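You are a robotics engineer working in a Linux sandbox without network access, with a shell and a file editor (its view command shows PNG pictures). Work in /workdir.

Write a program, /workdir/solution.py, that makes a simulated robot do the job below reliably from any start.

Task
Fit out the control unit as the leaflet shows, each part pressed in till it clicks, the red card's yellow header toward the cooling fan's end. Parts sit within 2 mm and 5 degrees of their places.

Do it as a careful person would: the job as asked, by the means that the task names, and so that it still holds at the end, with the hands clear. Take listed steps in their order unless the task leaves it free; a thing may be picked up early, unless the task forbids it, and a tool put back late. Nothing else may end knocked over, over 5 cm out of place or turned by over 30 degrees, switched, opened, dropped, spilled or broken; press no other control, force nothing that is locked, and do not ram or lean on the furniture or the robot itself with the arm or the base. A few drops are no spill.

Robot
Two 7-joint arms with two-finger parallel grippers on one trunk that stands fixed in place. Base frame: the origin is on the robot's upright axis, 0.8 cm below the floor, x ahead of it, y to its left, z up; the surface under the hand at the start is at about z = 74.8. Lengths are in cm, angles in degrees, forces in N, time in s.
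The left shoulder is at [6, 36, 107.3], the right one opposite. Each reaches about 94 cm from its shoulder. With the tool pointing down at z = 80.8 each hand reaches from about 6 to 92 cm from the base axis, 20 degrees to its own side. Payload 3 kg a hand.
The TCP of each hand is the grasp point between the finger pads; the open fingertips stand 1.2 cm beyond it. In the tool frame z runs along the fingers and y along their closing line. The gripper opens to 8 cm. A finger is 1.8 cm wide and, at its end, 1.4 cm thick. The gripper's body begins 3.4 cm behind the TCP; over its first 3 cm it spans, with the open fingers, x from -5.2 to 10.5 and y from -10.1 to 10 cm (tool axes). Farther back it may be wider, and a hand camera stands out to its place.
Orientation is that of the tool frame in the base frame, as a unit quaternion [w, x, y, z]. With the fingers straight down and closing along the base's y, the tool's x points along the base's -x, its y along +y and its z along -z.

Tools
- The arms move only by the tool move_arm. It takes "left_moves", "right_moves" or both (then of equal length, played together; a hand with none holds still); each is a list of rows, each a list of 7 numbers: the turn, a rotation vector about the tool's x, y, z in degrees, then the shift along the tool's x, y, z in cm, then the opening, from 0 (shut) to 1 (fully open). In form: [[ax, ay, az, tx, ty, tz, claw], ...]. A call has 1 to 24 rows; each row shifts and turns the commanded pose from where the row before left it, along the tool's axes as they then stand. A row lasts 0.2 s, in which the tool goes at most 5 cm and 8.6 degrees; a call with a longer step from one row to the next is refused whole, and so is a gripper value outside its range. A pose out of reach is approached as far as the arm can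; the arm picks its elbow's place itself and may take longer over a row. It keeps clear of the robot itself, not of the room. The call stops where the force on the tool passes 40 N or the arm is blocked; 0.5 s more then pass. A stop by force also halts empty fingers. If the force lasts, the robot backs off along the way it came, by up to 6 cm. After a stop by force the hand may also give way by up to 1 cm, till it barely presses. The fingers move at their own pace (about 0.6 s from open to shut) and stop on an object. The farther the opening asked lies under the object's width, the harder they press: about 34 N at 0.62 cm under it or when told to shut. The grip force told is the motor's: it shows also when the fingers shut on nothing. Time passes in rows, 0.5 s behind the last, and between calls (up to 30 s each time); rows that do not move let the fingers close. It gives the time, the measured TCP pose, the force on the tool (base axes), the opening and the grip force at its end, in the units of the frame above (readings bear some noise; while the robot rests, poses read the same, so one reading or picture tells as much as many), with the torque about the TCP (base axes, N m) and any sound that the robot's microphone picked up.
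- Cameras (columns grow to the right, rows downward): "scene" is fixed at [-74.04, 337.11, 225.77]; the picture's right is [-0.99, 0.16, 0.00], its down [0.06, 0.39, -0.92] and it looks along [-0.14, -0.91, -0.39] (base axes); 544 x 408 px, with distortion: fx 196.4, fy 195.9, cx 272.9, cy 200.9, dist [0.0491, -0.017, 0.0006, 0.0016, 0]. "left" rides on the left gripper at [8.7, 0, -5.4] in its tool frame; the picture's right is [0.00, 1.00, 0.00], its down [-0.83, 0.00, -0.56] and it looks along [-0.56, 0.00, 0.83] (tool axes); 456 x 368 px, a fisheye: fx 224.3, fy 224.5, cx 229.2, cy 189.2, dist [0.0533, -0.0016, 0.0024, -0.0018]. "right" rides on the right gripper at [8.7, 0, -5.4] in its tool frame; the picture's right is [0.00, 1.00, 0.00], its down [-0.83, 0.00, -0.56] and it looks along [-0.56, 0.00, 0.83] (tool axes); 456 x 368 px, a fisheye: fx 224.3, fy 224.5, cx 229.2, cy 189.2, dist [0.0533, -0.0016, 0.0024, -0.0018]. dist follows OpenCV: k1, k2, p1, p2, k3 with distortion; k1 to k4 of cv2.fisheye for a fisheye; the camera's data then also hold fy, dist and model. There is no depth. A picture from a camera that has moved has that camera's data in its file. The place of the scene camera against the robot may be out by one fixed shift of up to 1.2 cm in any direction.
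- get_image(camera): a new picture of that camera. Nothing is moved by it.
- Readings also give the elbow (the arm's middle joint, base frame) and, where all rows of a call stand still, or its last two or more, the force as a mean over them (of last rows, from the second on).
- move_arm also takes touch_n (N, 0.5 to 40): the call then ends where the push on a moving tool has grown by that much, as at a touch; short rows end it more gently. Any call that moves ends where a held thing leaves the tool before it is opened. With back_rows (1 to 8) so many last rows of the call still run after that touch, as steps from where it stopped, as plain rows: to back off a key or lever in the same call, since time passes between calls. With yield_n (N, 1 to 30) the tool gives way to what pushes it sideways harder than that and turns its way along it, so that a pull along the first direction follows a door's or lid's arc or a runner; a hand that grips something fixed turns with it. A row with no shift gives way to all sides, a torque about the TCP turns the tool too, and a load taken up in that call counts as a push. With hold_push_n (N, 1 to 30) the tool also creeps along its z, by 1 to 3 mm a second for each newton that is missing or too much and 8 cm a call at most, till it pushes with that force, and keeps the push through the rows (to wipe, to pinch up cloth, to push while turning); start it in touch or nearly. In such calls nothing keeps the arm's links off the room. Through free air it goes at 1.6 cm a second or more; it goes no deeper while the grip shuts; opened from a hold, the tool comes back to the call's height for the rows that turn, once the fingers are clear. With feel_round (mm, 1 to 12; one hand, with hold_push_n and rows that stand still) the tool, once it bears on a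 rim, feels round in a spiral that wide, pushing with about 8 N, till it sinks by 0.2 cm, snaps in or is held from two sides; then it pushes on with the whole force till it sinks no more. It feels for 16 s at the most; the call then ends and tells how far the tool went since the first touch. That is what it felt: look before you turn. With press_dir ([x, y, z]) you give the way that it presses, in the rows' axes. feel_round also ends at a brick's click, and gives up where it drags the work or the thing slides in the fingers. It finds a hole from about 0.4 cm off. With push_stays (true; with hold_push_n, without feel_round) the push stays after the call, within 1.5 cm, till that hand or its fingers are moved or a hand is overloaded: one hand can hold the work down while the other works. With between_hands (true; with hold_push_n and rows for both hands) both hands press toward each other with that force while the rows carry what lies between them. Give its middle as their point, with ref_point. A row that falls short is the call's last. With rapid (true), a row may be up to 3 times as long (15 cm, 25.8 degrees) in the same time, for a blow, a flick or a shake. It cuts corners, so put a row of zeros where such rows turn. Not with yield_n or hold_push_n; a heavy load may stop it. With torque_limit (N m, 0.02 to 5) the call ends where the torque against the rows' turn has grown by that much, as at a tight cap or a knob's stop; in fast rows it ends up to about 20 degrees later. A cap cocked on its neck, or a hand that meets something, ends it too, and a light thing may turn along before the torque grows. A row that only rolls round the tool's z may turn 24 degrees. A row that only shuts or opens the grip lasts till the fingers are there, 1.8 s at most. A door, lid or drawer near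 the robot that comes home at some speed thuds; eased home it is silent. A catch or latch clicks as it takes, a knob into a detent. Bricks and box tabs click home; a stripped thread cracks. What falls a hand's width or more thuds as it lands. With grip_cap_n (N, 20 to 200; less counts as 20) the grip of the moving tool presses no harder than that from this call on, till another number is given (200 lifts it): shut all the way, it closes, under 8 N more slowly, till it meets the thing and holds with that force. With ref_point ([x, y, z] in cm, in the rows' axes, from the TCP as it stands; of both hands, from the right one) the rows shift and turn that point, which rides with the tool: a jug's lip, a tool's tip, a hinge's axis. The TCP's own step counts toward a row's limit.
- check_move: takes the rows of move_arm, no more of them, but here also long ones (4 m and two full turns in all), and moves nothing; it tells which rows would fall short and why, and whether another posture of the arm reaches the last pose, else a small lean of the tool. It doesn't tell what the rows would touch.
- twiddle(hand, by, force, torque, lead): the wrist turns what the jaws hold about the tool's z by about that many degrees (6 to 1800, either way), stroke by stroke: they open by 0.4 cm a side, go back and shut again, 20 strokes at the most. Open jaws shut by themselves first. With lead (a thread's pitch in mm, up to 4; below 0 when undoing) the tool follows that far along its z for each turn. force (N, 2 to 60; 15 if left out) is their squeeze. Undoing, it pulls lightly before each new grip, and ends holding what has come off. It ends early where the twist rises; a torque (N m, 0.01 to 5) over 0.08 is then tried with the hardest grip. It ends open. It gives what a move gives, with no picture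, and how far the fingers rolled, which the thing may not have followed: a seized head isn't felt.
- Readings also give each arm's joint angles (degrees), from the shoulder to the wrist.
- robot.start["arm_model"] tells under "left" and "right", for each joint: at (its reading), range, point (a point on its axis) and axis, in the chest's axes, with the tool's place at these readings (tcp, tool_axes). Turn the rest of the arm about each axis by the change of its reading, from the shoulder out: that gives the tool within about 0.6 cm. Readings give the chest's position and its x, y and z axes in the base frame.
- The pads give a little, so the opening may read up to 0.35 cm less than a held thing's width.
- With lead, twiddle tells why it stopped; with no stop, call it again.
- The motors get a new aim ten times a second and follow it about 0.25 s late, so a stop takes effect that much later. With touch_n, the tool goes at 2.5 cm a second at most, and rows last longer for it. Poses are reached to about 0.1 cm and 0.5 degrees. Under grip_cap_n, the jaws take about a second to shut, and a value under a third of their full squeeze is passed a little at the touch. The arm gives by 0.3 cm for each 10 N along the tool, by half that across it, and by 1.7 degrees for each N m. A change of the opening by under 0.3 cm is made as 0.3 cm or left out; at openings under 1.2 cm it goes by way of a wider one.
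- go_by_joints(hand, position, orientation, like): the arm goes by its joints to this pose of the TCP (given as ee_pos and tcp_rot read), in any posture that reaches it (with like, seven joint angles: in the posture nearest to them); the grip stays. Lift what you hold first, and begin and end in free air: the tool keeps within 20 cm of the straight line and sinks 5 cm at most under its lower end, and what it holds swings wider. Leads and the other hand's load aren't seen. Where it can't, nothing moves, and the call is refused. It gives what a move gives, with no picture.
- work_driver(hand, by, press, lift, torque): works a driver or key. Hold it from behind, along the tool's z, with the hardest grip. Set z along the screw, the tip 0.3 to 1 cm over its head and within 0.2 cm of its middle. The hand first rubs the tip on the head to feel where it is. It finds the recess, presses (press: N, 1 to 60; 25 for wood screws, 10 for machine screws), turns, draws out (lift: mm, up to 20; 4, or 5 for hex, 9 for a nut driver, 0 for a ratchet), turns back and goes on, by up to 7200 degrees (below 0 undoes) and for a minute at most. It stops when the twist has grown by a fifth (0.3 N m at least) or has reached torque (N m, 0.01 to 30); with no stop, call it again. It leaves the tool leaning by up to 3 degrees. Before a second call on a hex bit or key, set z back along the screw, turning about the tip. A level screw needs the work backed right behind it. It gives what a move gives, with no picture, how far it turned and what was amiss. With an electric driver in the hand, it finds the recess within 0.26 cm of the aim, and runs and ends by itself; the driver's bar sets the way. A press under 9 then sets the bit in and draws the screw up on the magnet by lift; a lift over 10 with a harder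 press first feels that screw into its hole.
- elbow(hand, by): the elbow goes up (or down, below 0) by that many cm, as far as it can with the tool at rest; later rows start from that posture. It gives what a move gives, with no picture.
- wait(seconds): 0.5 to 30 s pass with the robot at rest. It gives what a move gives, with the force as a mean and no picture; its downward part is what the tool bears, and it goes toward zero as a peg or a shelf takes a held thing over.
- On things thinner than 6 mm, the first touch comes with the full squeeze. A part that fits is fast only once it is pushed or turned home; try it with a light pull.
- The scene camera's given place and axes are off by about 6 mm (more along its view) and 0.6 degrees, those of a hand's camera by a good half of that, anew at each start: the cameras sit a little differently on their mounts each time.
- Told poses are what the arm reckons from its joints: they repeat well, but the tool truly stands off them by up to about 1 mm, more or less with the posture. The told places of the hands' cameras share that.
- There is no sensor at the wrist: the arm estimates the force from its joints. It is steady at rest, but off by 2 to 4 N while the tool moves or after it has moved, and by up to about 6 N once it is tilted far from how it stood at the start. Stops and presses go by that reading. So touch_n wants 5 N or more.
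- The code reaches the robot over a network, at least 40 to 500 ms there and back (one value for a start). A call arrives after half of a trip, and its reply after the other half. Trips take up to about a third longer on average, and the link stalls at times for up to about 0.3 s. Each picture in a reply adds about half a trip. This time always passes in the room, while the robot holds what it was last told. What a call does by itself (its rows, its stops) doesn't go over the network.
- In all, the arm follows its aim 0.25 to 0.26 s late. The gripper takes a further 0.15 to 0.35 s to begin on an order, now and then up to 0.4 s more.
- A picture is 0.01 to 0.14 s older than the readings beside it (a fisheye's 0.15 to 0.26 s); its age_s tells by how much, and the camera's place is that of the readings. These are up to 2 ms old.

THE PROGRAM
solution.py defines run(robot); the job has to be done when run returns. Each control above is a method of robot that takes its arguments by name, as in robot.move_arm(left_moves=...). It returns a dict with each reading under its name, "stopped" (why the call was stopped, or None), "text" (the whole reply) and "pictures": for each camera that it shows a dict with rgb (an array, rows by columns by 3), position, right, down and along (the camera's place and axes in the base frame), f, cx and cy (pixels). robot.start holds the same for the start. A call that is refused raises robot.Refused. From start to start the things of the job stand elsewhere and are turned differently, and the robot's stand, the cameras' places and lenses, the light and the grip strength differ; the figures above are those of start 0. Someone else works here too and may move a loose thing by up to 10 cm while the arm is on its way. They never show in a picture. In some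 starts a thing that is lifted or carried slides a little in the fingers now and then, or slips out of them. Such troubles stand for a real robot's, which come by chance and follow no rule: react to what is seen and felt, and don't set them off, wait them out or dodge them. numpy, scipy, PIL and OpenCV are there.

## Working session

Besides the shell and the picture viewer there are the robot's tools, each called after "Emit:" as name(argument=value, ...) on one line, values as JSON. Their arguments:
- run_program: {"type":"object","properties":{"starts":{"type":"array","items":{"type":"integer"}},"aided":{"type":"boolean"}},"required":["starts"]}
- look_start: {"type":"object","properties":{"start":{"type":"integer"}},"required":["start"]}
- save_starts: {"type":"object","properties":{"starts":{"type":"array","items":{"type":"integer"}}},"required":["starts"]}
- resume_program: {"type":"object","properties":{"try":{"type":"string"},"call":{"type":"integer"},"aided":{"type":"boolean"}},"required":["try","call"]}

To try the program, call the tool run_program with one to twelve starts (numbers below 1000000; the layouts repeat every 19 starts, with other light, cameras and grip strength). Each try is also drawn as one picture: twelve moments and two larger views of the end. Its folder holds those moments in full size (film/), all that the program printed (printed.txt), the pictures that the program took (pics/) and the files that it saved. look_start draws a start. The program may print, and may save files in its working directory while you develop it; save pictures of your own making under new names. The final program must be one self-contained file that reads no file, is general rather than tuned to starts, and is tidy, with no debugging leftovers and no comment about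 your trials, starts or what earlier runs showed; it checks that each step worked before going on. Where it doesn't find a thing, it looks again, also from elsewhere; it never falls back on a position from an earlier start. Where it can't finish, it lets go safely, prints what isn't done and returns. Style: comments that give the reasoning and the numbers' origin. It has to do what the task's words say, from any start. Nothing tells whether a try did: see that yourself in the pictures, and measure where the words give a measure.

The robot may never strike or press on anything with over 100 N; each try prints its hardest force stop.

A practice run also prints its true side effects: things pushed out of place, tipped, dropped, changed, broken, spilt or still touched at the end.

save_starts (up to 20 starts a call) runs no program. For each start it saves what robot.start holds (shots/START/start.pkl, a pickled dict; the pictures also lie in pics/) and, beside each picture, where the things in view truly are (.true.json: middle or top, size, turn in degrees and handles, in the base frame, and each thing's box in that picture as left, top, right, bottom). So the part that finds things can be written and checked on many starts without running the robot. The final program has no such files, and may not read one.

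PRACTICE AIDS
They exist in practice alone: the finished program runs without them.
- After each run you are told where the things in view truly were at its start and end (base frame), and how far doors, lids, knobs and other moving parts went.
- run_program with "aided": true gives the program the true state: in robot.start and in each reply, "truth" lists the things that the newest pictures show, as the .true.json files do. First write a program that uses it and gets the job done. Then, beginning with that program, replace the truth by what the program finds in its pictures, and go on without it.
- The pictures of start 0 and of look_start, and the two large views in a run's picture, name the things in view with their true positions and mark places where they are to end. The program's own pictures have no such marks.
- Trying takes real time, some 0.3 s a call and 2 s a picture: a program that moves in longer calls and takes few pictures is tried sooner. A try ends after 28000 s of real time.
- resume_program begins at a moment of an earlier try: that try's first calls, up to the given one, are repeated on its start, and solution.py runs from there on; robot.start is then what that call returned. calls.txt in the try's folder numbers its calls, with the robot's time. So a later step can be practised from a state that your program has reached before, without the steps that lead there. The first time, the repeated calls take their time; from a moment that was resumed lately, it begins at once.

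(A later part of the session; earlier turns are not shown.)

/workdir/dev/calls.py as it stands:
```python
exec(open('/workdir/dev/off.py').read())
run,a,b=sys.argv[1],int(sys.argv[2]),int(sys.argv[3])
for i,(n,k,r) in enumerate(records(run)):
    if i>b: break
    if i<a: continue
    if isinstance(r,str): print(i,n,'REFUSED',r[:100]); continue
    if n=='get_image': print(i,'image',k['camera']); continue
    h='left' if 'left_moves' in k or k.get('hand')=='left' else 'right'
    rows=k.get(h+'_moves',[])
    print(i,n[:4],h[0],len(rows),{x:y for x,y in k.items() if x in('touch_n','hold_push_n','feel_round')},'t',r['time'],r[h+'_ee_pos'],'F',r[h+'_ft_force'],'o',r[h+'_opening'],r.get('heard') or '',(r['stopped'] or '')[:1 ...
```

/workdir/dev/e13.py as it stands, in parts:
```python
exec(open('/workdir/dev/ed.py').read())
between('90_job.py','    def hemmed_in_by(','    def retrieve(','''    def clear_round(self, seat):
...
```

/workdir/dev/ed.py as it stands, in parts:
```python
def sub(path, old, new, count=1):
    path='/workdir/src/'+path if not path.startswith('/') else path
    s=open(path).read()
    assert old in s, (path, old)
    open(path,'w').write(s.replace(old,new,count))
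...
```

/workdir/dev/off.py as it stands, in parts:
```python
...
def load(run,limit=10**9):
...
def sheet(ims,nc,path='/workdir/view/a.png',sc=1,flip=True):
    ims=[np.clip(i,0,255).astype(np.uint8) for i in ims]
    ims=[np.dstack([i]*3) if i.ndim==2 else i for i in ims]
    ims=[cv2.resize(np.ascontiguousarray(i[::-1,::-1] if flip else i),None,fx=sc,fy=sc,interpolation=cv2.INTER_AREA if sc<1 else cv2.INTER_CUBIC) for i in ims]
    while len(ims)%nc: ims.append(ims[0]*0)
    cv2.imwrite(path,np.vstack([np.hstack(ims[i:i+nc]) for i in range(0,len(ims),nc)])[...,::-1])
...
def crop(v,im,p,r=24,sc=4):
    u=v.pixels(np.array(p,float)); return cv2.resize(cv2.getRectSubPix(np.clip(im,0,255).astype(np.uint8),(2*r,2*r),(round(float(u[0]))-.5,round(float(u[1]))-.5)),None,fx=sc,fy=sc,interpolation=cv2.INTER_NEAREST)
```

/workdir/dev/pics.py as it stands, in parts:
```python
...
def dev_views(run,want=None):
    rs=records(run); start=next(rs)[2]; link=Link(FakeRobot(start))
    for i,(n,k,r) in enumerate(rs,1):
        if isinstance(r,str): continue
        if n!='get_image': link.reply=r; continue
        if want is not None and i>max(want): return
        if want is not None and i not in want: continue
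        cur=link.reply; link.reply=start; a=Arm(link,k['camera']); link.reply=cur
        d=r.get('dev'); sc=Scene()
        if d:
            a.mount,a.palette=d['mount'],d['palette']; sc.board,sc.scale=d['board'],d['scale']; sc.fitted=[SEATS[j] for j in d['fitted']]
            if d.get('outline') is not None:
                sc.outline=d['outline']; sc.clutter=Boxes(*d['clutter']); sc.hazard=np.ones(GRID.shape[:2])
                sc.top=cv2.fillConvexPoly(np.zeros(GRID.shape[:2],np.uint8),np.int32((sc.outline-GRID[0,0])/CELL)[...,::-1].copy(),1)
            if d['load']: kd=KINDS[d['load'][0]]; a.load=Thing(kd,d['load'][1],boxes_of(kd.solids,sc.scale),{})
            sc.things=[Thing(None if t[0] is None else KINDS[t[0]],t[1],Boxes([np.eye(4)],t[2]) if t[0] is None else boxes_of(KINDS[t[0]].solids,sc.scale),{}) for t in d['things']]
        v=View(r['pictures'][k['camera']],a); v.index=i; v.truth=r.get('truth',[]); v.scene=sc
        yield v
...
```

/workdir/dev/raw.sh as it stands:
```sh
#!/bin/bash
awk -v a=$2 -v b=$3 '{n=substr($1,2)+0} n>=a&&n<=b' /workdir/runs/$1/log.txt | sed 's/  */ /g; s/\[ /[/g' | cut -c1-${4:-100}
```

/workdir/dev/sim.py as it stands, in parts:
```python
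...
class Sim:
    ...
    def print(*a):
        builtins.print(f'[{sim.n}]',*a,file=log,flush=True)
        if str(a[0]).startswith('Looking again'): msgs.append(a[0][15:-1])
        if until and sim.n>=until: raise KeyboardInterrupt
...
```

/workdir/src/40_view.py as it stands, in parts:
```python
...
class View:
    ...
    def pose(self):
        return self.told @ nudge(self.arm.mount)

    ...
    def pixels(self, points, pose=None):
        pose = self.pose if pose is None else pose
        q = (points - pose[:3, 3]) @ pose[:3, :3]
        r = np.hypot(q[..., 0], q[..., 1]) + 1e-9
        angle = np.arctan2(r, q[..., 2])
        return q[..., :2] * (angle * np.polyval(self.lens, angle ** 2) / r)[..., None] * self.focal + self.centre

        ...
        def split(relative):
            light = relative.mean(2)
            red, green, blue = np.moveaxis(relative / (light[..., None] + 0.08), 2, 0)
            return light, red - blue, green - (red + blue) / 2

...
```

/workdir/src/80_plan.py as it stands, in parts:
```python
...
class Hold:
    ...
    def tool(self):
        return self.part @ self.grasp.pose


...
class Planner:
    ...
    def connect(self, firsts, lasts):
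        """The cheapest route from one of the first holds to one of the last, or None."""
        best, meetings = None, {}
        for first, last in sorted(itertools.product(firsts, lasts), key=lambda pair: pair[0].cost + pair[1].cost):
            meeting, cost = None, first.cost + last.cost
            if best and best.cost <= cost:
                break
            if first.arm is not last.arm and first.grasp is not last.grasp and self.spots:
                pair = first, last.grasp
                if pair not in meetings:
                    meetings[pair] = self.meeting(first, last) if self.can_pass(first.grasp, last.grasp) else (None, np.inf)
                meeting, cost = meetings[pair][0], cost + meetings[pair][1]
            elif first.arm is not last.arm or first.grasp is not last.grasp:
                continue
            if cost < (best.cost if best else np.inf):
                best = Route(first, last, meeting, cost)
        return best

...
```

```bash
cd /workdir && pkill -f dev/sim.py; cp -r src src_ctx7 && cat dev/ed.py && python3 - <<'E'
exec(open('dev/ed.py').read())
sub('src/80_plan.py'," and first.grasp is not last.grasp and self.spots:"," and first.grasp is not last.grasp:")
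E
grep -n "hazard" dev/*.py | head; cat dev/sim.py | head -150
```

```text
def sub(path, old, new, count=1):
    path='/workdir/src/'+path if not path.startswith('/') else path
    s=open(path).read()
    assert old in s, (path, old)
    open(path,'w').write(s.replace(old,new,count))
def between(path,a,b,new):
    path='/workdir/src/'+path
    s=open(path).read(); i=s.index(a); j=s.index(b,i) if b else len(s)
    open(path,'w').write(s[:i]+new+s[j:])
dev/e10.py:97:''','''        self.hazard = None       # for each cell, how bad it would be if a part fell there
dev/e10.py:121:        """For each node the hazard of carrying a part from there to the goal, and the next node on that way.
dev/e10.py:130:        legs[a, b] = lengths[a, b] * self.hazard[cells_of(np.linspace(nodes[a], nodes[b], 8))].mean(0) + 0.1
dev/e10.py:131:        hazards, following = dijkstra(legs, directed=False, indices=len(nodes) - 1, return_predecessors=True)
dev/e10.py:132:        return hazards[:-1], following[:-1]
dev/e10.py:140:        self.hazard = 1 + sum(weight * np.maximum(1 - CELL * cv2.distanceTransform(np.uint8(safe), cv2.DIST_L2, 3) / reach, 0)
dev/e11.py:3:        """For each place the hazard of carrying a part from there to the first one, and the next place on that way."""
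dev/e11.py:7:        legs[a, b] = lengths[a, b] * self.hazard[cells_of(np.linspace(places[a], places[b], 8))].mean(0) + 0.1
dev/e11.py:259:    hazard = sum(np.minimum(scene.safest_ways(np.vstack([end[:2], WAYPOINTS]))[0][1:], 1000) for end in ends)
dev/e11.py:261:    for i in np.argsort(0.03 * hazard + 0.3 * np.maximum(stretch + 8, 0) - room):
"""kinematic stand-in for the robot with a flat-shaded renderer: sim.py seed... (env TROUBLE=0/1, HARD=0/1); logs in sim/SEED.txt"""
import os; os.environ['OMP_NUM_THREADS']=os.environ['OPENBLAS_NUM_THREADS']='1'
exec(open('/workdir/dev/off.py').read())
import traceback, builtins
cv2.setNumThreads(1)
START=next(records('017_start50'))[2]
COL=dict(bench=(130,160,165),floor=(150,140,120),socket=(28,30,30),black=(38,40,40),header=(65,165,95),white=(205,212,195),pale=(190,195,180),orange=(220,110,40),blue=(55,90,195),
         yellow=(215,195,50),red=(190,42,48),green=(65,170,100),brass=(170,140,60)); COL['circuit board']=(38,92,52)
REST=(Solid('white',(0,0,.6),(6.5,2.2,1.2)),Solid('white',(-2.9,0,.5),(.9,5.4,1)),Solid('white',(2.9,0,.5),(.9,5.4,1)))
class Part:
    def __init__(s,kind,pose): s.kind,s.pose,s.seat=kind,pose,None
class Sim:
    class Refused(Exception): pass
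    def __init__(s,seed,trouble,hard):
        s.rng=r=np.random.default_rng(seed); s.trouble=trouble; s.n=0; s.t=0; s.events=[]; s.pics={}
        s.h=74.3+r.uniform(-1,1); s.k=k=r.uniform(.94,1.08)
        while True:
            c=np.array([r.uniform(48,75),r.uniform(-12,22)]); T=shift(*c,s.h)@turn(Z*r.uniform(-18,18))
            s.board=raised(T,BOARD_HEIGHT*k)@turn(Z*(r.normal(92,10)+180*r.integers(2)))
            s.leaf=T@shift(r.uniform(15,26),r.uniform(-5,26),0)@turn(Y*34); s.leafbox=Boxes.spanning([(0,.3,-21,21,0,30)]).at(s.leaf)
            if s.leafbox.gap(boxes_of([CHASSIS],k).at(s.board))>1.5: break
        s.T=T; s.extent=(-r.uniform(20,31),55,-r.uniform(60,100),r.uniform(60,100))
        s.spools=[T@shift(r.uniform(28,40),-r.uniform(38,45)-12*i,0) for i in range(2)]
        s.parts=[]; s.rest=shift(0,0,-50); s.arms={}
        s.rest=s.scatter(boxes_of(REST,k),np.eye(4),False)
        for seat in SEATS:
            kind=seat.kind; face=np.eye(4) if kind in (CARD,FAN) else [turn(Y*90),turn(X*90)][int(np.argmin(kind.size))]@turn(Z*180*r.integers(2))
            s.parts.append(Part(kind,s.scatter(boxes_of(kind.solids,k),face,hard and r.random()<hard)))
        s.start=dict(START); link=Link(s)
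        for side in ('left','right'):
            a=Arm(link,side); p=START['pictures'][side]
            s.arms[side]=dict(kin=a.kinematics,aim=a.pose,pose=a.pose,q=a.joints,open=8.,held=None,told=a.told_mount,mount=nudge(r.normal(0,1,6)*(.15,.15,.3,.25,.25,.25)),cast=r.uniform(.92,1.08,3)*r.uniform(.8,1.1))
            m=(np.stack(np.meshgrid(np.arange(456),np.arange(368)),-1)-(p['cx'],p['cy']))/(p['f'],p['fy']); rr=np.linalg.norm(m,axis=-1,keepdims=True)+1e-9; an=rr
            for _ in range(8): an=rr/np.polyval(np.r_[1,p['dist']][::-1],an**2)
            s.arms[side].update(rays=np.float32(np.concatenate([m/rr*np.sin(an),np.cos(an)],-1)),ring=rr[...,0]<1.1,view=View(p,a))
        s.slips=set(r.integers(60,650,r.integers(0,5))) if trouble else set(); s.due=0; s.moves=set(r.integers(60,600,r.integers(0,3))) if trouble else set()
    def B(s,p): return boxes_of(p.kind.solids,s.k).at(p.pose)
    def fixed(s): return sum((Boxes.spanning([(-3.5,3.5,-3.5,3.5,0,7)]).at(T) for T in s.spools),boxes_of([CHASSIS,*SOCKETS,*CAPACITORS,*STUDS],s.k).at(s.board)+s.leafbox+boxes_of(REST,s.k).at(s.rest))
    def loose(s,but=()): return sum((s.B(p) for p in s.parts if p not in but),Boxes())
    def ok(s,boxes,P,but=()):
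        q=place(inverse(s.T),P[:3,3]); L=place(inverse(s.leaf@turn(-Y*34)),P[:3,3])
        return (q[0]>s.extent[0]+3.5 and min(np.hypot(P[0,3]-6,abs(P[1,3])-36),99)<86 and not(L[0]>0 and abs(L[1])<24) and P[0,3]>28
                and boxes.at(P).gap(s.fixed())>.3 and boxes.at(P).gap(s.loose(but)+boxes_of(REST,s.k).at(s.rest))>1.9)
    def scatter(s,boxes,face,hard):
        for i in itertools.count():
            P=s.T@shift(s.rng.uniform(-29,25),s.rng.uniform(-44,48),0)@turn(Z*s.rng.uniform(0,360))@face; P=raised(P,s.h-boxes.at(P).lowest())
            if s.ok(boxes,P) and (not hard or i>300 or boxes.at(P).gap(s.fixed())<2): return P
    def note(s,*a): s.events.append(a[0]); print('SIM',*a)
    def reply(s,stopped=None,heard=None):
        out=dict(time=round(s.t,1),stopped=stopped,heard=heard)
        for side,a in s.arms.items():
            x,y,z,w=Rotation.from_matrix(a['pose'][:3,:3]).as_quat()
            out.update({side+'_ee_pos':a['pose'][:3,3].tolist(),side+'_tcp_rot':[w,x,y,z],side+'_joint angles':a['q'].tolist(),side+'_opening':a['open'],side+'_ft_force':[0,0,0]})
        return out
    def tick(s):
        s.n+=1; s.due+=s.n in s.slips
        if s.n>6000: raise RuntimeError('endless')
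        if s.n in s.moves:
            if min(a['pose'][2,3] for a in s.arms.values())<s.h+10: s.moves.add(s.n+1); return
            free=[p for p in s.parts if not p.seat and not s.holders(p)]
            for _ in range(50):
                d=shift(*s.rng.uniform(-7,7,2),0); R=turn(Z*s.rng.uniform(-25,25))
                if s.n%3==0:
                    new=d@s.board@R
                    if boxes_of([CHASSIS],s.k).at(new).gap(s.loose([p for p in s.parts if p not in free])+s.fixed()[19:])>.5 and new[0,3]<76:
                        for p in s.parts:
                            if p.seat: p.pose=new@inverse(s.board)@p.pose
                        s.board=new; return s.note('moved','chassis')
                elif free:
                    p=free[0]; new=d@shift(p.pose[:3,3])@R@shift(-p.pose[:3,3])@p.pose
                    if s.ok(boxes_of(p.kind.solids,s.k),new,[p]): p.pose=new; return s.note('moved',p.kind.name)
    def holders(s,p): return [a for a in s.arms.values() if a['held'] and a['held'][0] is p]
    def fall(s,p,wild):
        boxes=boxes_of(p.kind.solids,s.k); others=s.fixed()+s.loose([p])
        for i in range(200):
            P=p.pose
            if wild or i: P=shift(*s.rng.normal(0,3 if wild else .1*i,2),0)@P@turn(s.rng.normal(0,15 if p.kind in (CARD,FAN) else 60,3)*wild)
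            P=turned_square(p.kind,P,Z)
            if p.kind is PILLAR and P[2,2]<-.5: P=P@turn(X*90)
            P=raised(P,s.h+7-boxes.at(P).lowest()); zs=np.arange(0,7.01,.05); g=boxes.at(np.array([raised(P,-z) for z in zs])).gap(others); P=raised(P,-zs[np.r_[g,-1].__lt__(0).argmax()-1] if g[0]>=0 else 0)
            if boxes.at(P).lowest()<s.h+.06 or abs(boxes.at(P).lowest()-s.board[2,3])<.06 and boxes_of([CHASSIS],s.k).at(s.board).contain(np.array([[*P[:2,3],s.h+.5]]))[0]:
                if place(inverse(s.T),P[:3,3])[0]>s.extent[0]+.5: break
        p.pose=P
    def grip(s,a,want):
        if a['held'] and want>a['open']+.1:
            p=a['held'][0]; a['held']=None
            if not p.seat and not s.holders(p):
                if s.B(p).lowest()>s.h+2: s.note('LETGO',p.kind.name)
                s.fall(p,False)
        if not a['held']:
            gap=Boxes.spanning([(-PAD,PAD,-a['open']/2,a['open']/2,-.4,FINGERTIP)]).at(a['pose'])
            for p in s.parts if want<a['open'] else ():
                if gap.gap(s.B(p)[:1])<-.1:
                    pose=turned_square(p.kind,inverse(a['pose'])@p.pose,Y); m,w=span_of(p.kind,s.k,pose[1,:3]); pose[1,3]=-m
                    if want<w: a['held']=(p,pose); p.pose=a['pose']@pose; a['open']=w-.1; return
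            a['open']=want
    def contact(s,a):
        hand=hand_boxes(a['open']+.2*bool(a['held'])).at(a['pose']); b=[x for x in s.arms.values() if x is not a][0]; mine=[a['held'][0]] if a['held'] else []
        if hand.gap(hand_boxes(b['open']).at(b['pose']),.1)<-.03: return 'hand'
        O=s.fixed()+s.loose(mine)
        if hand.gap(O,.1)<-.03 or hand.lowest()<s.h-.03: return 'thing'
        if mine and not mine[0].seat and (s.B(mine[0]).gap(O,.1)<-.03 or s.B(mine[0]).lowest()<s.h-.03): return 'load'
    def put(s,a,q):
        a['q']=q; a['pose']=a['kin'].forward(q)[0][0]
        if a['held'] and not a['held'][0].seat: a['held'][0].pose=a['pose']@a['held'][1]
    def move_arm(s,touch_n=None,hold_push_n=None,press_dir=None,feel_round=None,**moves):
        s.tick(); count=len(next(iter(moves.values()))); s.t+=.5+.2*count; assert 0<count<=24
        for i in range(count):
            for name,rows in moves.items():
                a=s.arms[name[:-6]]; row=np.array(rows[i]); assert np.linalg.norm(row[:3])<=8.6 and np.linalg.norm(row[3:6])<=5 and 0<=row[6]<=1
                s.grip(a,8*row[6])
                if hold_push_n and a['held'] and not a['held'][0].seat:
                    p,pose=a['held']
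                    for seat in [x for x in SEATS if x.kind is p.kind and all(q.seat is not x for q in s.parts)]:
                        for S in symmetries(p.kind):
                            home=s.board@seated_pose(seat,s.k)@S; d=difference(home,p.pose)
                            if np.hypot(*d[:2])<.4 and d[2]<1.1 and np.hypot(*d[3:5])<6 and abs(d[5])<(16 if p.kind is PILLAR else 6):
                                s.put(a,a['kin'].follow((home@inverse(pose))[None],a['q'])[0][0]); a['aim']=a['pose']; p.pose,p.seat=home,seat; return s.reply(None,'snap')
                if not row[:6].any(): continue
                was=s.contact(a); q0=a['q']; a['aim']=a['aim']@shift(row[3:6])@turn(row[:3])
                q,ok=a['kin'].follow(a['aim'][None],q0,True,13); s.put(a,q[0]); hit=s.contact(a)
                if hit and not was:
                    q1=a['q']; lo,hi=0,1
                    for _ in range(4):
                        s.put(a,q0+(q1-q0)*(lo+hi)/2); lo,hi=(lo,(lo+hi)/2) if s.contact(a) else ((lo+hi)/2,hi)
                    s.put(a,q0+(q1-q0)*lo)
                    for b in s.arms.values(): b['aim']=b['pose']
                    if not touch_n: s.note('COLLISION',hit,name,a['pose'][:3,3])
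                    return s.reply('force')
                if s.due and a['held'] and not a['held'][0].seat and len(s.holders(a['held'][0]))==1 and s.rng.random()<.03:
                    p=a['held'][0]; s.due-=1; a['held'],a['open'],a['aim']=None,0.,a['pose']; s.fall(p,True); s.note('slip',p.kind.name,p.pose[:3,3]); return s.reply('the held thing left the tool')
        for name in moves:
            a=s.arms[name[:-6]]
            if (distance(a['aim'],a['pose'])>(.3,1.2)).any(): a['aim']=a['pose']
        return s.reply()
    def go_by_joints(s,hand,position,orientation,like):
        s.tick(); a=s.arms[hand]; G=shift(position); G[:3,:3]=Rotation.from_quat(np.roll(orientation,-1)).as_matrix(); q,ok=a['kin'].follow(G[None],like)
        if not ok[0]: raise s.Refused()
        s.put(a,q[0]); a['aim']=G; s.t+=3; return s.reply()
    def wait(s,seconds): s.tick(); s.t+=seconds; return s.reply()
    def get_image(s,camera):
        s.tick(); a=s.arms[camera]; told=a['pose']@a['told']; C=told@a['mount']; eye=C[:3,3]; rays=a['rays']@np.float32(C[:3,:3].T)
        depth=np.float32((s.h-eye[2])/np.minimum(rays[...,2],-1e-3)); Ti=inverse(s.T); q=place(Ti,eye)+rays@Ti[:3,:3].T*depth[...,None]; e=s.extent
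        on=(q[...,0]>e[0])&(q[...,0]<e[1])&(q[...,1]>e[2])&(q[...,1]<e[3]); im=np.where(on[...,None],np.float32(COL['bench']),np.float32(COL['floor'])); depth[~on]=1e4
        def draw(solid,T,k,paint=None):
            T=T@shift(k*np.array(solid.middle)); half=k*np.array(solid.size)/2+1e-3; o=place(inverse(T),eye)
            px=a['view'].pixels(place(T,lattice(0,(1,1,1),.25 if half.max()>3 else 1).reshape(-1,3)*half),C); (x0,y0),(x1,y1)=np.clip(px.min(0)-3,0,999).astype(int),np.clip(px.max(0)+4,0,999).astype(int)
            d=rays[y0:y1,x0:x1]@np.float32(T[:3,:3])+1e-9
            if not d.size: return
            A,Bb=np.float32(-half-o)/d,np.float32(half-o)/d; lo=np.minimum(A,Bb); t0,t1=lo.max(2),np.maximum(A,Bb).min(2); ax=lo.argmax(2); side=np.zeros(t0.shape,bool)Traceback (most recent call last):
  File "<stdin>", line 2, in <module>
  File "<string>", line 3, in sub
FileNotFoundError: [Errno 2] No such file or directory: '/workdir/src/src/80_plan.py'
```

```bash
cd /workdir && python3 - <<'E'
exec(open('dev/ed.py').read())
sub('80_plan.py'," and first.grasp is not last.grasp and self.spots:"," and first.grasp is not last.grasp:")
E
grep -n "sc.hazard" dev/*.py | cut -c1-150; sed -i 's/sc\.hazard=np.ones/sc.loss=np.ones/' dev/pics.py dev/state.py dev/off.py; dev/build.sh; cat dev/lg.sh; cat dev/simmap.py
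```

```text
dev/pics.py:15:                sc.outline=d['outline']; sc.clutter=Boxes(*d['clutter']); sc.hazard=np.ones(GRID.shape[:2])
dev/t62.py:11:            out.append(f"{p[0]:.0f},{p[1]:.0f} in{sc.inset([p])[0]:.0f} z{sc.hazard(p,TUMBLE):.0f} s{st:.0f}")
2234 solution.py
#!/bin/bash
# lg.sh run [from to] : condensed log
grep -vE "\]    (spot|examine|route|board|touch|press|swing|pick [a-z]+ (0\.[6-9]|1)|load [a-z]+ (0\.[5-9]|1))|HEARD|Looking for it|REFUSED go_by" /workdir/runs/$1/log.txt | awk -v a=${2:-0} -v b=${3:-99999} '{n=substr($1,2)+0} n>=a&&n<=b' | uniq | sed -e 's/STOP stopped.*held thing left.*/SLIP/; s/Looking again: //; s/terminal block/blk/; s/board pillar/pillar/; s/  */ /g; s/\[[0-9]*\] The .* is in\./ok/; s/\[ /[/g' | cut -c1-110 | tr '\n' '|'; echo
import sys; A=sys.argv[1:]; sys.argv=['x']
exec(open('/workdir/dev/t47.py').read()); exec(open('/workdir/dev/sim.py').read().replace("exec(open('/workdir/dev/off.py').read())",""))
ims=[]; ov=overview
def overview(*a):
    global last
    last=ov(*a); return last
for seed,n in zip(A[::2],A[1::2]):
    simulate(int(seed),int(n)); ims.append(ortho(last,job.scene)[40:400,100:660])
sheet(ims,min(2,len(ims)),sc=1.2)
```

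Emit:
run_program(starts=[58,61,74,75,63,64])

```text
start 58: the program ran to its end; ended at 1588 s after 747 calls; force stops 0; side effects: none; picture: runs/023_start58/film.png
truly, at the start (base frame, cm): control chassis middle [74.8, -6.0, 75.6], turned -97.0 degrees; plug-in relay middle [80.0, 26.6, 74.5], turned 36.0 degrees; plug-in relay middle [49.4, -2.1, 74.5], turned 76.0 degrees; plug-in relay middle [85.7, 14.1, 74.5], turned -137.0 degrees; cartridge fuse middle [64.9, 23.3, 74.0], turned 0.0 degrees; cartridge fuse middle [62.1, 15.3, 74.0], turned 153.0 degrees; cartridge fuse middle [60.6, 8.5, 74.0], turned -93.0 degrees; three-way terminal block middle [56.2, -2.7, 74.1], turned 148.0 degrees; five-way terminal block middle [55.9, -21.6, 74.1], turned 24.0 degrees; two-way terminal block middle [54.9, 2.3, 74.1], turned 54.0 degrees; four-way terminal block middle [57.9, -11.8, 74.1], turned 108.0 degrees; encoder module middle [43.3, -37.9, 74.1], turned -105.0 degrees; cooling fan middle [86.9, -30.1, 74.2], turned -53.0 degrees; board pillar middle [68.4, -27.6, 74.0], turned 58.0 degrees; board pillar middle [63.5, -49.0, 74.0], turned 32.0 degrees; board pillar middle [47.4, 3.8, 74.0], turned 55.0 degrees
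truly, at the end (base frame, cm): control chassis middle [74.8, -6.0, 75.6], turned -96.0 degrees; plug-in relay middle [82.9, 6.1, 77.2], turned 84.0 degrees; plug-in relay middle [82.4, 1.2, 77.3], turned -96.0 degrees; plug-in relay middle [81.8, -3.6, 77.3], turned 83.0 degrees; cartridge fuse middle [76.3, 7.4, 76.7], turned 83.0 degrees; cartridge fuse middle [75.9, 3.6, 76.7], turned 83.0 degrees; cartridge fuse middle [75.5, -0.1, 76.7], turned 83.0 degrees; three-way terminal block middle [68.8, 6.6, 76.6], turned -96.0 degrees; five-way terminal block middle [68.0, -0.9, 76.6], turned -96.0 degrees; two-way terminal block middle [67.1, -8.4, 76.6], turned -97.0 degrees; four-way terminal block middle [66.3, -15.9, 76.6], turned -96.0 degrees; encoder module middle [81.2, -9.0, 77.5], turned -96.0 degrees; cooling fan middle [80.0, -17.5, 78.1], turned -6.0 degrees; board pillar middle [75.2, -17.0, 76.8], turned -6.0 degrees; board pillar middle [76.3, -7.3, 76.8], turned -36.0 degrees; board pillar middle [72.6, -6.9, 76.8], turned 144.0 degrees
[747] All parts are fitted.
[747] cpu 100 time 1587.4

start 61: the program ran to its end; ended at 1634 s after 762 calls; force stops 0; side effects: none; picture: runs/023_start61/film.png
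truly, at the start (base frame, cm): control chassis middle [71.2, 11.9, 76.9], turned -78.0 degrees; plug-in relay middle [61.9, 43.3, 75.8], turned -113.0 degrees; plug-in relay middle [65.5, 30.7, 75.8], turned 180.0 degrees; plug-in relay middle [53.5, 37.3, 75.8], turned 147.0 degrees; cartridge fuse middle [44.6, 23.6, 75.3], turned 148.0 degrees; cartridge fuse middle [62.7, 51.8, 75.3], turned -64.0 degrees; cartridge fuse middle [53.8, 58.1, 75.3], turned -130.0 degrees; three-way terminal block middle [75.0, 39.5, 75.5], turned 155.0 degrees; five-way terminal block middle [50.0, 30.2, 75.5], turned 44.0 degrees; two-way terminal block middle [58.5, 31.3, 75.5], turned -56.0 degrees; four-way terminal block middle [46.8, 42.9, 75.5], turned 160.0 degrees; encoder module middle [91.0, -14.8, 75.5], turned 16.0 degrees; cooling fan middle [51.4, -10.6, 75.5], turned 158.0 degrees; board pillar middle [52.9, 11.6, 75.3], turned -43.0 degrees; board pillar middle [57.0, -26.9, 75.3], turned 93.0 degrees; board pillar middle [67.9, -22.5, 75.3], turned -141.0 degrees
truly, at the end (base frame, cm): control chassis middle [71.2, 11.9, 76.9], turned -78.0 degrees; plug-in relay middle [77.0, 16.4, 78.6], turned 102.0 degrees; plug-in relay middle [76.0, 21.1, 78.6], turned 102.0 degrees; plug-in relay middle [75.0, 25.9, 78.6], turned -78.0 degrees; cartridge fuse middle [68.4, 25.0, 78.0], turned -78.0 degrees; cartridge fuse middle [69.1, 21.4, 78.0], turned 102.0 degrees; cartridge fuse middle [69.9, 17.6, 78.0], turned 103.0 degrees; three-way terminal block middle [61.6, 21.9, 77.9], turned -78.0 degrees; five-way terminal block middle [63.1, 14.6, 77.9], turned -78.0 degrees; two-way terminal block middle [64.7, 7.2, 77.9], turned 102.0 degrees; four-way terminal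 block middle [66.3, -0.2, 77.9], turned -78.0 degrees; encoder module middle [78.1, 11.1, 78.8], turned -78.0 degrees; cooling fan middle [79.7, 2.7, 79.4], turned 102.0 degrees; board pillar middle [75.0, 1.7, 78.1], turned -168.0 degrees; board pillar middle [71.4, 0.9, 78.1], turned -18.0 degrees; board pillar middle [69.4, 10.4, 78.1], turned 147.0 degrees
[762] All parts are fitted.
[762] cpu 104 time 1634.0

start 74: the program ran to its end; ended at 1564 s after 760 calls; force stops 0; side effects: none; picture: runs/023_start74/film.png
truly, at the start (base frame, cm): control chassis middle [68.2, 7.1, 77.0], turned -86.0 degrees; plug-in relay middle [70.3, 43.2, 76.0], turned 20.0 degrees; plug-in relay middle [43.6, 17.6, 76.0], turned 7.0 degrees; plug-in relay middle [61.3, 32.3, 76.0], turned 123.0 degrees; cartridge fuse middle [78.0, 26.5, 75.5], turned 160.0 degrees; cartridge fuse middle [72.0, 31.8, 75.5], turned -135.0 degrees; cartridge fuse middle [69.3, 37.5, 75.5], turned -88.0 degrees; three-way terminal block middle [77.4, 34.2, 75.7], turned -166.0 degrees; five-way terminal block middle [50.0, -10.5, 75.7], turned 47.0 degrees; two-way terminal block middle [50.2, 11.7, 75.7], turned -88.0 degrees; four-way terminal block middle [59.6, 50.0, 75.7], turned 178.0 degrees; encoder module middle [58.7, -26.3, 75.7], turned 75.0 degrees; cooling fan middle [79.8, -18.2, 75.7], turned -64.0 degrees; board pillar middle [84.2, -1.2, 75.5], turned -28.0 degrees; board pillar middle [50.1, 2.8, 75.5], turned 122.0 degrees; board pillar middle [55.6, 3.1, 75.5], turned 106.0 degrees
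truly, at the end (base frame, cm): control chassis middle [68.2, 7.1, 77.0], turned -86.0 degrees; plug-in relay middle [73.8, 20.2, 78.7], turned -85.0 degrees; plug-in relay middle [74.1, 15.5, 78.7], turned -86.0 degrees; plug-in relay middle [74.4, 10.7, 78.7], turned -85.0 degrees; cartridge fuse middle [67.2, 20.2, 78.1], turned -86.0 degrees; cartridge fuse middle [67.5, 16.5, 78.2], turned 94.0 degrees; cartridge fuse middle [67.8, 12.9, 78.1], turned 95.0 degrees; five-way terminal block middle [60.8, 10.8, 78.0], turned -86.0 degrees; two-way terminal block middle [61.3, 3.5, 78.0], turned 94.0 degrees; four-way terminal block middle [61.8, -3.8, 78.0], turned -86.0 degrees; encoder module middle [74.8, 5.5, 78.9], turned 94.0 degrees; cooling fan middle [75.2, -2.9, 79.5], turned -176.0 degrees; board pillar middle [66.3, 6.0, 78.2], turned 166.0 degrees; board pillar middle [66.9, -3.4, 78.2], turned -147.0 degrees; board pillar middle [70.5, -3.2, 78.2], turned -168.0 degrees; logic card middle [68.4, 1.4, 79.9], turned -86.0 degrees
[760] All parts are fitted.
[760] cpu 110 time 1564.2

start 75: the program ran to its end; ended at 1954 s after 934 calls; force stops 0; side effects: none; picture: runs/023_start75/film.png
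truly, at the start (base frame, cm): control chassis middle [68.6, -11.7, 76.7], turned -96.0 degrees; plug-in relay middle [84.0, -10.8, 75.6], turned -142.0 degrees; plug-in relay middle [73.1, 16.0, 75.6], turned -141.0 degrees; plug-in relay middle [56.6, 17.3, 75.6], turned -33.0 degrees; cartridge fuse middle [80.3, 7.5, 75.1], turned -126.0 degrees; cartridge fuse middle [62.4, 20.6, 75.1], turned -2.0 degrees; cartridge fuse middle [65.9, 31.3, 75.1], turned -38.0 degrees; three-way terminal block middle [54.4, -11.5, 75.3], turned -25.0 degrees; five-way terminal block middle [52.6, -4.9, 75.3], turned -38.0 degrees; two-way terminal block middle [87.8, 16.0, 75.3], turned 131.0 degrees; four-way terminal block middle [53.8, 3.4, 75.3], turned 118.0 degrees; encoder module middle [77.5, -52.9, 75.3], turned -105.0 degrees; cooling fan middle [49.5, -22.2, 75.3], turned -70.0 degrees; board pillar middle [59.5, 10.7, 75.1], turned -166.0 degrees; board pillar middle [72.0, 8.2, 75.1], turned 129.0 degrees; board pillar middle [69.6, -35.2, 75.1], turned 129.0 degrees
truly, at the end (base frame, cm): 
[934] Not fitted: cooling fan, yellow fuse, red fuse, blue fuse, board pillar, board pillar, board pillar, board pillar, logic card, 3-way terminal block, 5-way terminal block, 2-way terminal block, 4-way terminal block
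[934] cpu 99 time 1954.1

start 63: the program ran to its end; ended at 1550 s after 646 calls; force stops 0; side effects: none; picture: runs/023_start63/film.png
truly, at the start (base frame, cm): control chassis middle [58.3, 1.8, 75.7], turned -99.0 degrees; plug-in relay middle [62.6, 39.7, 74.7], turned 114.0 degrees; plug-in relay middle [65.8, 24.8, 74.7], turned -99.0 degrees; plug-in relay middle [72.3, 20.1, 74.7], turned -97.0 degrees; cartridge fuse middle [78.6, 34.8, 74.2], turned -166.0 degrees; cartridge fuse middle [59.1, 28.4, 74.2], turned 81.0 degrees; cartridge fuse middle [40.3, 16.3, 74.2], turned 21.0 degrees; three-way terminal block middle [66.5, 32.0, 74.4], turned 14.0 degrees; five-way terminal block middle [42.2, -15.2, 74.4], turned -82.0 degrees; two-way terminal block middle [45.5, 38.1, 74.4], turned 139.0 degrees; four-way terminal block middle [50.1, 25.5, 74.4], turned 127.0 degrees; encoder module middle [60.3, -18.5, 74.4], turned -138.0 degrees; cooling fan middle [55.7, -32.0, 74.4], turned -165.0 degrees; board pillar middle [48.9, -17.2, 74.2], turned 61.0 degrees; board pillar middle [36.9, -26.8, 74.2], turned 78.0 degrees; board pillar middle [45.4, 16.0, 74.2], turned -123.0 degrees
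truly, at the end (base frame, cm): control chassis middle [58.3, 1.8, 75.7], turned -99.0 degrees; plug-in relay middle [66.5, 13.1, 77.3], turned -99.0 degrees; plug-in relay middle [65.8, 8.5, 77.4], turned 81.0 degrees; plug-in relay middle [65.1, 3.9, 77.4], turned 82.0 degrees; cartridge fuse middle [60.3, 14.6, 76.8], turned 82.0 degrees; cartridge fuse middle [59.7, 11.0, 76.8], turned 81.0 degrees; cartridge fuse middle [59.2, 7.5, 76.8], turned -99.0 degrees; three-way terminal block middle [53.1, 14.2, 76.7], turned -99.0 degrees; five-way terminal block middle [52.0, 7.0, 76.7], turned 81.0 degrees; two-way terminal block middle [50.9, -0.2, 76.7], turned -99.0 degrees; four-way terminal block middle [49.8, -7.3, 76.7], turned -99.0 degrees; encoder module middle [64.3, -1.2, 77.6], turned -99.0 degrees; cooling fan middle [62.9, -9.3, 78.2], turned 81.0 degrees; board pillar middle [56.2, 1.1, 76.9], turned 142.0 degrees; board pillar middle [59.7, 0.6, 76.9], turned 172.0 degrees; board pillar middle [54.8, -8.1, 76.9], turned 141.0 degrees
[646] All parts are fitted.
[646] cpu 68 time 1549.6

start 64: the program ran to its end; ended at 1494 s after 687 calls; force stops 0; side effects: none; picture: runs/023_start64/film.png
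truly, at the start (base frame, cm): control chassis middle [56.1, -1.8, 75.2], turned -96.0 degrees; plug-in relay middle [53.8, 26.1, 74.2], turned -174.0 degrees; plug-in relay middle [50.8, 42.0, 74.2], turned -39.0 degrees; plug-in relay middle [55.6, 32.5, 74.2], turned 29.0 degrees; cartridge fuse middle [73.6, 20.2, 73.7], turned -118.0 degrees; cartridge fuse middle [72.1, 43.8, 73.7], turned 5.0 degrees; cartridge fuse middle [41.5, 27.0, 73.7], turned 75.0 degrees; three-way terminal block middle [62.8, 38.6, 73.9], turned -153.0 degrees; five-way terminal block middle [39.7, -11.2, 73.9], turned 35.0 degrees; two-way terminal block middle [65.0, 21.0, 73.9], turned 15.0 degrees; four-way terminal block middle [32.7, -9.0, 73.9], turned -96.0 degrees; encoder module middle [64.5, -31.7, 73.9], turned 63.0 degrees; cooling fan middle [71.6, -24.8, 73.9], turned -102.0 degrees; board pillar middle [45.7, 15.7, 73.8], turned 95.0 degrees; board pillar middle [47.9, 20.5, 73.8], turned 170.0 degrees; board pillar middle [53.6, -38.3, 73.8], turned 148.0 degrees
truly, at the end (base frame, cm): control chassis middle [56.7, -1.9, 75.2], turned -97.0 degrees; plug-in relay middle [64.3, 9.3, 76.8], turned 83.0 degrees; plug-in relay middle [63.8, 4.8, 76.8], turned 83.0 degrees; plug-in relay middle [63.3, 0.4, 76.8], turned 84.0 degrees; cartridge fuse middle [58.2, 10.5, 76.3], turned 84.0 degrees; cartridge fuse middle [57.8, 7.1, 76.3], turned 83.0 degrees; cartridge fuse middle [57.4, 3.6, 76.3], turned -98.0 degrees; five-way terminal block middle [50.4, 3.0, 76.2], turned -96.0 degrees; two-way terminal block middle [49.5, -4.0, 76.2], turned -97.0 degrees; four-way terminal block middle [48.6, -10.9, 76.2], turned 83.0 degrees; encoder module middle [62.6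, -4.6, 76.9], turned -97.0 degrees; cooling fan middle [61.4, -12.6, 77.6], turned -7.0 degrees; board pillar middle [53.5, -11.6, 76.3], turned 174.0 degrees; board pillar middle [56.9, -12.0, 76.3], turned 166.0 degrees; logic card middle [55.8, -7.3, 78.0], turned -97.0 degrees; wire reel middle [82.8, -59.9, 75.6], turned -100.0 degrees
[687] All parts are fitted.
[687] cpu 76 time 1493.4
```

```bash
cd /workdir; for s in 58 61 74 63 64; do echo == $s; dev/lg.sh 023_start$s; done; echo == 75; dev/lg.sh 023_start75 | cut -c1-3500
```

```text
== 58
ok|ok|ok|ok|ok|ok|ok|ok|[367] load left 0.31 0.31 [0.01 -0.02 -0.01] [0. 0.1 -0. ]|ok|[403] load right 0.46 0.71 [0.5 -0.02 -0.54] [0. -0. -0.]|[422] the pillar did not click in.|[426] load right 0.19 0.19 [0.04 0. 0.07] [0. 0.1 -0. ]|ok|ok|[528] pick right 0.29 [0.08 -0.04 0. 0. 0. 3.16] 1.2|[528] the pillar is no longer where it was.|ok|ok|ok|ok|ok|ok|[747] All parts are fitted.|[747] cpu 100 time 1587.4|
== 61
ok|ok|ok|ok|ok|ok|ok|ok|ok|ok|ok|ok|ok|ok|ok|ok|ok|[762] All parts are fitted.|[762] cpu 104 time 1634.0|
== 74
ok|ok|[175] load right 0.04 0.04 [-0.01 -0. -0.02] [-0. -0.1 0. ]|[178] load right 0.04 0.04 [0.01 -0. 0.03] [-0. 0.2 0. ]|ok|ok|ok|ok|ok|ok|[407] load right 0.25 0.25 [-0.02 -0. -0.02] [-0. 0.1 -0. ]|ok|[488] load right 0.3 0.3 [-0.04 -0.01 -0.04] [-0. 0.3 -0. ]|ok|ok|[558] load left 0.25 0.25 [-0.02 -0. -0.03] [0. 0.2 -0. ]|ok|ok|ok|ok|ok|ok|[760] All parts are fitted.|[760] cpu 110 time 1564.2|
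== 63
ok|ok|ok|ok|ok|ok|ok|ok|ok|ok|ok|ok|ok|ok|ok|ok|ok|[646] All parts are fitted.|[646] cpu 68 time 1549.6|
== 64
[72] pick left 0.0 [0. -0. 0. -0. 0. 0.] 0.0|[72] the orange relay is no longer where it was.|ok|ok|[195] load right 0.49 0.9 [0.33 0.04 0.52] [0.1 0.2 0.1]|ok|ok|ok|ok|ok|ok|ok|ok|ok|ok|ok|ok|ok|ok|ok|[687] All parts are fitted.|[687] cpu 76 time 1493.4|
== 75
ok|[146] SLIP|[162] locate orange relay [72.5 -4.5 77.5] 1.0|[180] located [72.05 -4.54 78.08] [-0.93 0.08 0.35] 0.7|[188] SLIP|[205] locate orange relay [72.3 -9.4 77.5] 1.0|[224] located [71.89 -10.3 77.68] [0.01 1. 0.01] 0.9|[231] SLIP|[247] locate orange relay [71.8 -10.4 77.5] 1.0|[262] located [71.33 -11.06 78.01] [0.02 0.98 -0.19] 0.71|[265] pick right 0.55 [0.13 -0.03 -0.13 -0.01 -0.27 0.05] 1.2|ok|ok|ok|[397] SLIP|[446] the cooling fan did not click in.|[490] SLIP|[537] the cooling fan did not click in.|[540] load right 0.45 0.45 [0.02 -0. -0.05] [-0. -1.2 -0. ]|[584] load right 0.29 0.64 [0. 0.01 0.4 ] [-0. 0.2 0. ]|[605] the cooling fan did not click in.|[662] load right 0.48 0.48 [-0.02 -0. -0.13] [0. -3.1 0. ]|[669] the cooling fan did not click in.|[735] the cooling fan did not click in.|[798] the cooling fan did not click in.|[861] the cooling fan did not click in.|[864] load right 0.44 0.44 [0.01 -0.01 -0.06] [-0.1 -1.1 0. ]|[926] the cooling fan did not click in.|[931] At the end: the cooling fan slipped out of the fingers.|[934] Not fitted: cooling fan, yellow fuse, red fuse, blue fuse, pillar, board pillar, board pillar, board pil|[934] cpu 99 time 1954.1|
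```

```bash
cd /workdir && dev/raw.sh 023_start75 370 545 | cut -c1-170; cat dev/pics.py
```

```text
[371] route left left True 0.3 808.6
[374] load left 0.51 0.51 [0.09 0. 0.13] [0. -1.8 -0. ]
[374] board 0.93 [0.15 -0.08 -0.01 0. 0. -0. ]
[377] touch 0.76 0 [-0.47 0.05 -0.61 -0.15 -0.15 0.19]
[378] press {'feel_round': 4} 0.13 1 [-0.09 0.01] [-1.7, 1.5, 1.0]
[380] The encoder module is in.
[384] examine cooling fan [1.9 nan] 0.29 1.0
[387] examine cooling fan [1.92 nan] 0.29 1.0
[390] pick right 0.98 [0.01 -0.05 0. 0. 0. 0.1 ] 0.0
[396] load right 0.95 0.95 [-0.04 0.04 0.06] [-0. -0.1 0. ]
[396] route right right True 0.7 864.8
[397] STOP stopped in row 8 (right hand): the held thing left the tool; the commanded pose is now th
[398] Looking for it: the cooling fan slipped out of the fingers.
[414] examine cooling fan [0.89 nan] 0.85 0.68
[417] examine cooling fan [0.72 nan] 0.85 0.76
[420] pick right 0.78 [0.04 0.02 0. 0. 0. 0.13] 0.0
[426] load right 0.8 0.8 [-0.06 0.04 0.04] [0. -0.6 -0. ]
[426] route right right True 0.6 921.0
[429] load right 0.62 0.62 [-0. 0. 0.19] [0. 0.9 -0. ]
[429] board 0.82 [-0. 0.07 0.01 0. 0. 0.03]
[432] touch 0.48 0 [0.03 -0.06 -0.48 0.29 0.14 0.15]
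[433] press {'feel_round': 4} -0.05 0 [-0.02 -0.01] [-1.7, -0.3, 2.0]
[434] press {} -0.06 0 [-0.03 -0.03] [-16.4, -3.7, 29.8]
[438] load right 0.61 0.61 [-0.02 -0. -0.04] [-0.1 0.3 0. ]
[438] board 0.8 [-0.01 -0. 0.04 0. 0. 0.01]
[441] touch -0.01 0 [-0.01 -0.02 0.01 0.06 0.27 0. ]
[442] press {} -0.03 0 [-0.04 -0.02] [-15.2, -2.9, 29.8]
[443] press {'feel_round': 4} -0.13 0 [-0. 0.08] [-6.3, -0.4, 11.2]
[444] press {} -0.15 0 [-0.01 0.07] [-15.3, -2.7, 29.2]
[446] Looking again: the cooling fan did not click in.
[446] route right right False 1.1 976.2
[449] load right 0.71 0.71 [0.06 0.01 -0.08] [0.1 1.5 0.1]
[474] spot 1.45 264 1.0609211460996346
[477] examine cooling fan [1.03 nan] 0.39 0.73
[480] examine cooling fan [0.82 nan] 0.7 0.8
[483] pick right 0.71 [0.01 -0.02 0. 0. 0. -0.1 ] 0.0
[489] load right 0.77 0.77 [-0.06 0.04 0.06] [-0.2 -0.4 0.1]
[489] route right right True 0.9 1047.3
[490] STOP stopped in row 19 (right hand): the held thing left the tool; the commanded pose is now t
[491] Looking for it: the cooling fan slipped out of the fingers.
[506] examine cooling fan [0.52 nan] 0.76 0.84
[509] examine cooling fan [0.65 nan] 1.73 0.8
[512] pick right 0.77 [0.03 -0.06 0. 0. 0. 0.19] 0.6
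[518] load right 0.77 0.77 [-0. 0.05 0.03] [-0. -0.5 0.1]
[518] route right right True 1.3 1100.7
[521] load right 0.58 0.58 [-0.01 -0. -0.03] [0. 0.4 0. ]
[521] board 0.86 [0.09 0.11 0.09 0. 0. -0.05]
[524] touch 0.37 0 [-0. -0.02 -0.37 -0.01 -0.07 -0.13]
[525] press {'feel_round': 4} -0.16 0 [-0.07 0.05] [-1.3, -0.3, 1.5]
[526] press {} -0.17 0 [-0.06 0.04] [-14.4, -4.0, 29.9]
[530] load right 0.56 0.56 [-0.01 -0. -0.03] [0. -0. 0.]
[530] board 0.87 [-0.01 -0.02 0.08 0. 0. -0.02]
[533] touch 0.43 0 [0.06 -0.05 -0.43 0.03 -0.09 0.2 ]
[534] press {'feel_round': 4} -0.14 0 [-0.04 0.07] [-5.1, 0.4, 4.0]
[535] press {} -0.14 0 [-0.04 0.07] [-14.3, -3.1, 29.9]
[537] Looking again: the cooling fan did not click in.
[537] route right right False 1.5 1141.4
[540] load right 0.45 0.45 [0.02 -0. -0.05] [-0. -1.2 -0. ]
exec(open('/workdir/dev/off.py').read())
# pics.py run ncols scale idx... : pictures with the board and load models drawn on
def dev_views(run,want=None):
    rs=records(run); start=next(rs)[2]; link=Link(FakeRobot(start))
    for i,(n,k,r) in enumerate(rs,1):
        if isinstance(r,str): continue
        if n!='get_image': link.reply=r; continue
        if want is not None and i>max(want): return
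        if want is not None and i not in want: continue
        cur=link.reply; link.reply=start; a=Arm(link,k['camera']); link.reply=cur
        d=r.get('dev'); sc=Scene()
        if d:
            a.mount,a.palette=d['mount'],d['palette']; sc.board,sc.scale=d['board'],d['scale']; sc.fitted=[SEATS[j] for j in d['fitted']]
            if d.get('outline') is not None:
                sc.outline=d['outline']; sc.clutter=Boxes(*d['clutter']); sc.loss=np.ones(GRID.shape[:2])
                sc.top=cv2.fillConvexPoly(np.zeros(GRID.shape[:2],np.uint8),np.int32((sc.outline-GRID[0,0])/CELL)[...,::-1].copy(),1)
            if d['load']: kd=KINDS[d['load'][0]]; a.load=Thing(kd,d['load'][1],boxes_of(kd.solids,sc.scale),{})
            sc.things=[Thing(None if t[0] is None else KINDS[t[0]],t[1],Boxes([np.eye(4)],t[2]) if t[0] is None else boxes_of(KINDS[t[0]].solids,sc.scale),{}) for t in d['things']]
        v=View(r['pictures'][k['camera']],a); v.index=i; v.truth=r.get('truth',[]); v.scene=sc
        yield v
def overlay(v,sc=1,dots=True):
    im=cv2.resize(np.clip(v.rgb,0,255).astype(np.uint8),None,fx=sc,fy=sc,interpolation=cv2.INTER_CUBIC); s=v.scene; b=copy(v); b.held=Boxes()
    def draw(view,solids,pose,col):
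        for _,_,px,_ in visible_outlines(view,solids,pose,s.scale,Boxes()):
            for p in px: cv2.circle(im,tuple(np.round((p+.5)*sc-.5).astype(int).tolist()),0 if sc<2 else 1,col,-1)
    if dots and v.arm.palette is not None:
        draw(v,LANDMARKS,s.board,(255,255,0))
        if v.arm.load: draw(b,v.arm.load.kind.outlined,v.tool@v.arm.load.pose,(255,0,255))
        for t in s.things:
            if t.kind: draw(v,t.kind.outlined,t.pose,(0,255,255))
    im=np.ascontiguousarray(im[::-1,::-1]); cv2.putText(im,str(v.index),(4,18),0,.6,(255,255,255),2)
    return im
if __name__=='__main__' and len(sys.argv)>4:
    sheet([overlay(v,float(sys.argv[3])) for v in dev_views(sys.argv[1],[int(x) for x in sys.argv[4:]])],int(sys.argv[2]),flip=False)
```

```bash
cd /workdir && cat dev/zoomat.py; python3 dev/calls.py 023_start75 381 420 | grep image
```

```text
exec(open('/workdir/dev/pics.py').read().split("if __name__")[0])
# zoomat.py run x y z r idx...
p=np.array([float(x) for x in sys.argv[2:5]]); r=int(sys.argv[5]); ims=[]
for v in dev_views(sys.argv[1],[int(x) for x in sys.argv[6:]]):
    im=np.ascontiguousarray(crop(v,v.rgb,p,r,240/2/r)[::-1,::-1]); cv2.putText(im,str(v.index),(4,18),0,.6,(255,255,255),2); ims.append(im)
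sheet(ims,min(len(ims),5),flip=False)
384 image right
387 image right
390 image right
396 image right
401 image right
404 image right
407 image right
411 image right
414 image right
417 image right
420 image right
```

```bash
cd /workdir && cat > dev/zoomkind.py <<'E'
exec(open('/workdir/dev/pics.py').read().split("if __name__")[0])
# zoomkind.py run KIND r idx... : crops round the scene's thing of that kind (or the load)
kind=eval(sys.argv[2]); r=int(sys.argv[3]); ims=[]
for v in dev_views(sys.argv[1],[int(x) for x in sys.argv[4:]]):
    ps=[t.pose[:3,3] for t in v.scene.things if t.kind is kind]
    if v.arm.load: ps=[(v.tool@v.arm.load.pose)[:3,3]]
    if not ps: continue
    p=min(ps,key=lambda p:np.linalg.norm(v.pixels(p[None])[0]-v.centre)); print(v.index,np.round(p,1))
    im=np.ascontiguousarray(crop(v,v.rgb,p,r,240/2/r)[::-1,::-1]); cv2.putText(im,str(v.index),(4,18),0,.6,(255,255,255),2); ims.append(im)
sheet(ims,min(len(ims),5),flip=False)
E
python3 dev/zoomkind.py 023_start75 FAN 50 384 387 390 396 414 417 420 426 506 509
```

```text
384 [ 49.6 -22.   75.3]
387 [ 49.6 -22.1  75.3]
390 [ 49.6 -22.1  75.3]
396 [ 49.6 -22.2  83.1]
414 [ 54.2 -38.2  75.3]
417 [ 54.2 -38.2  75.3]
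420 [ 54.2 -38.2  75.3]
426 [ 54.2 -38.2  83.1]
506 [ 67.8 -38.4  75.3]
509 [ 67.8 -38.5  75.3]
```

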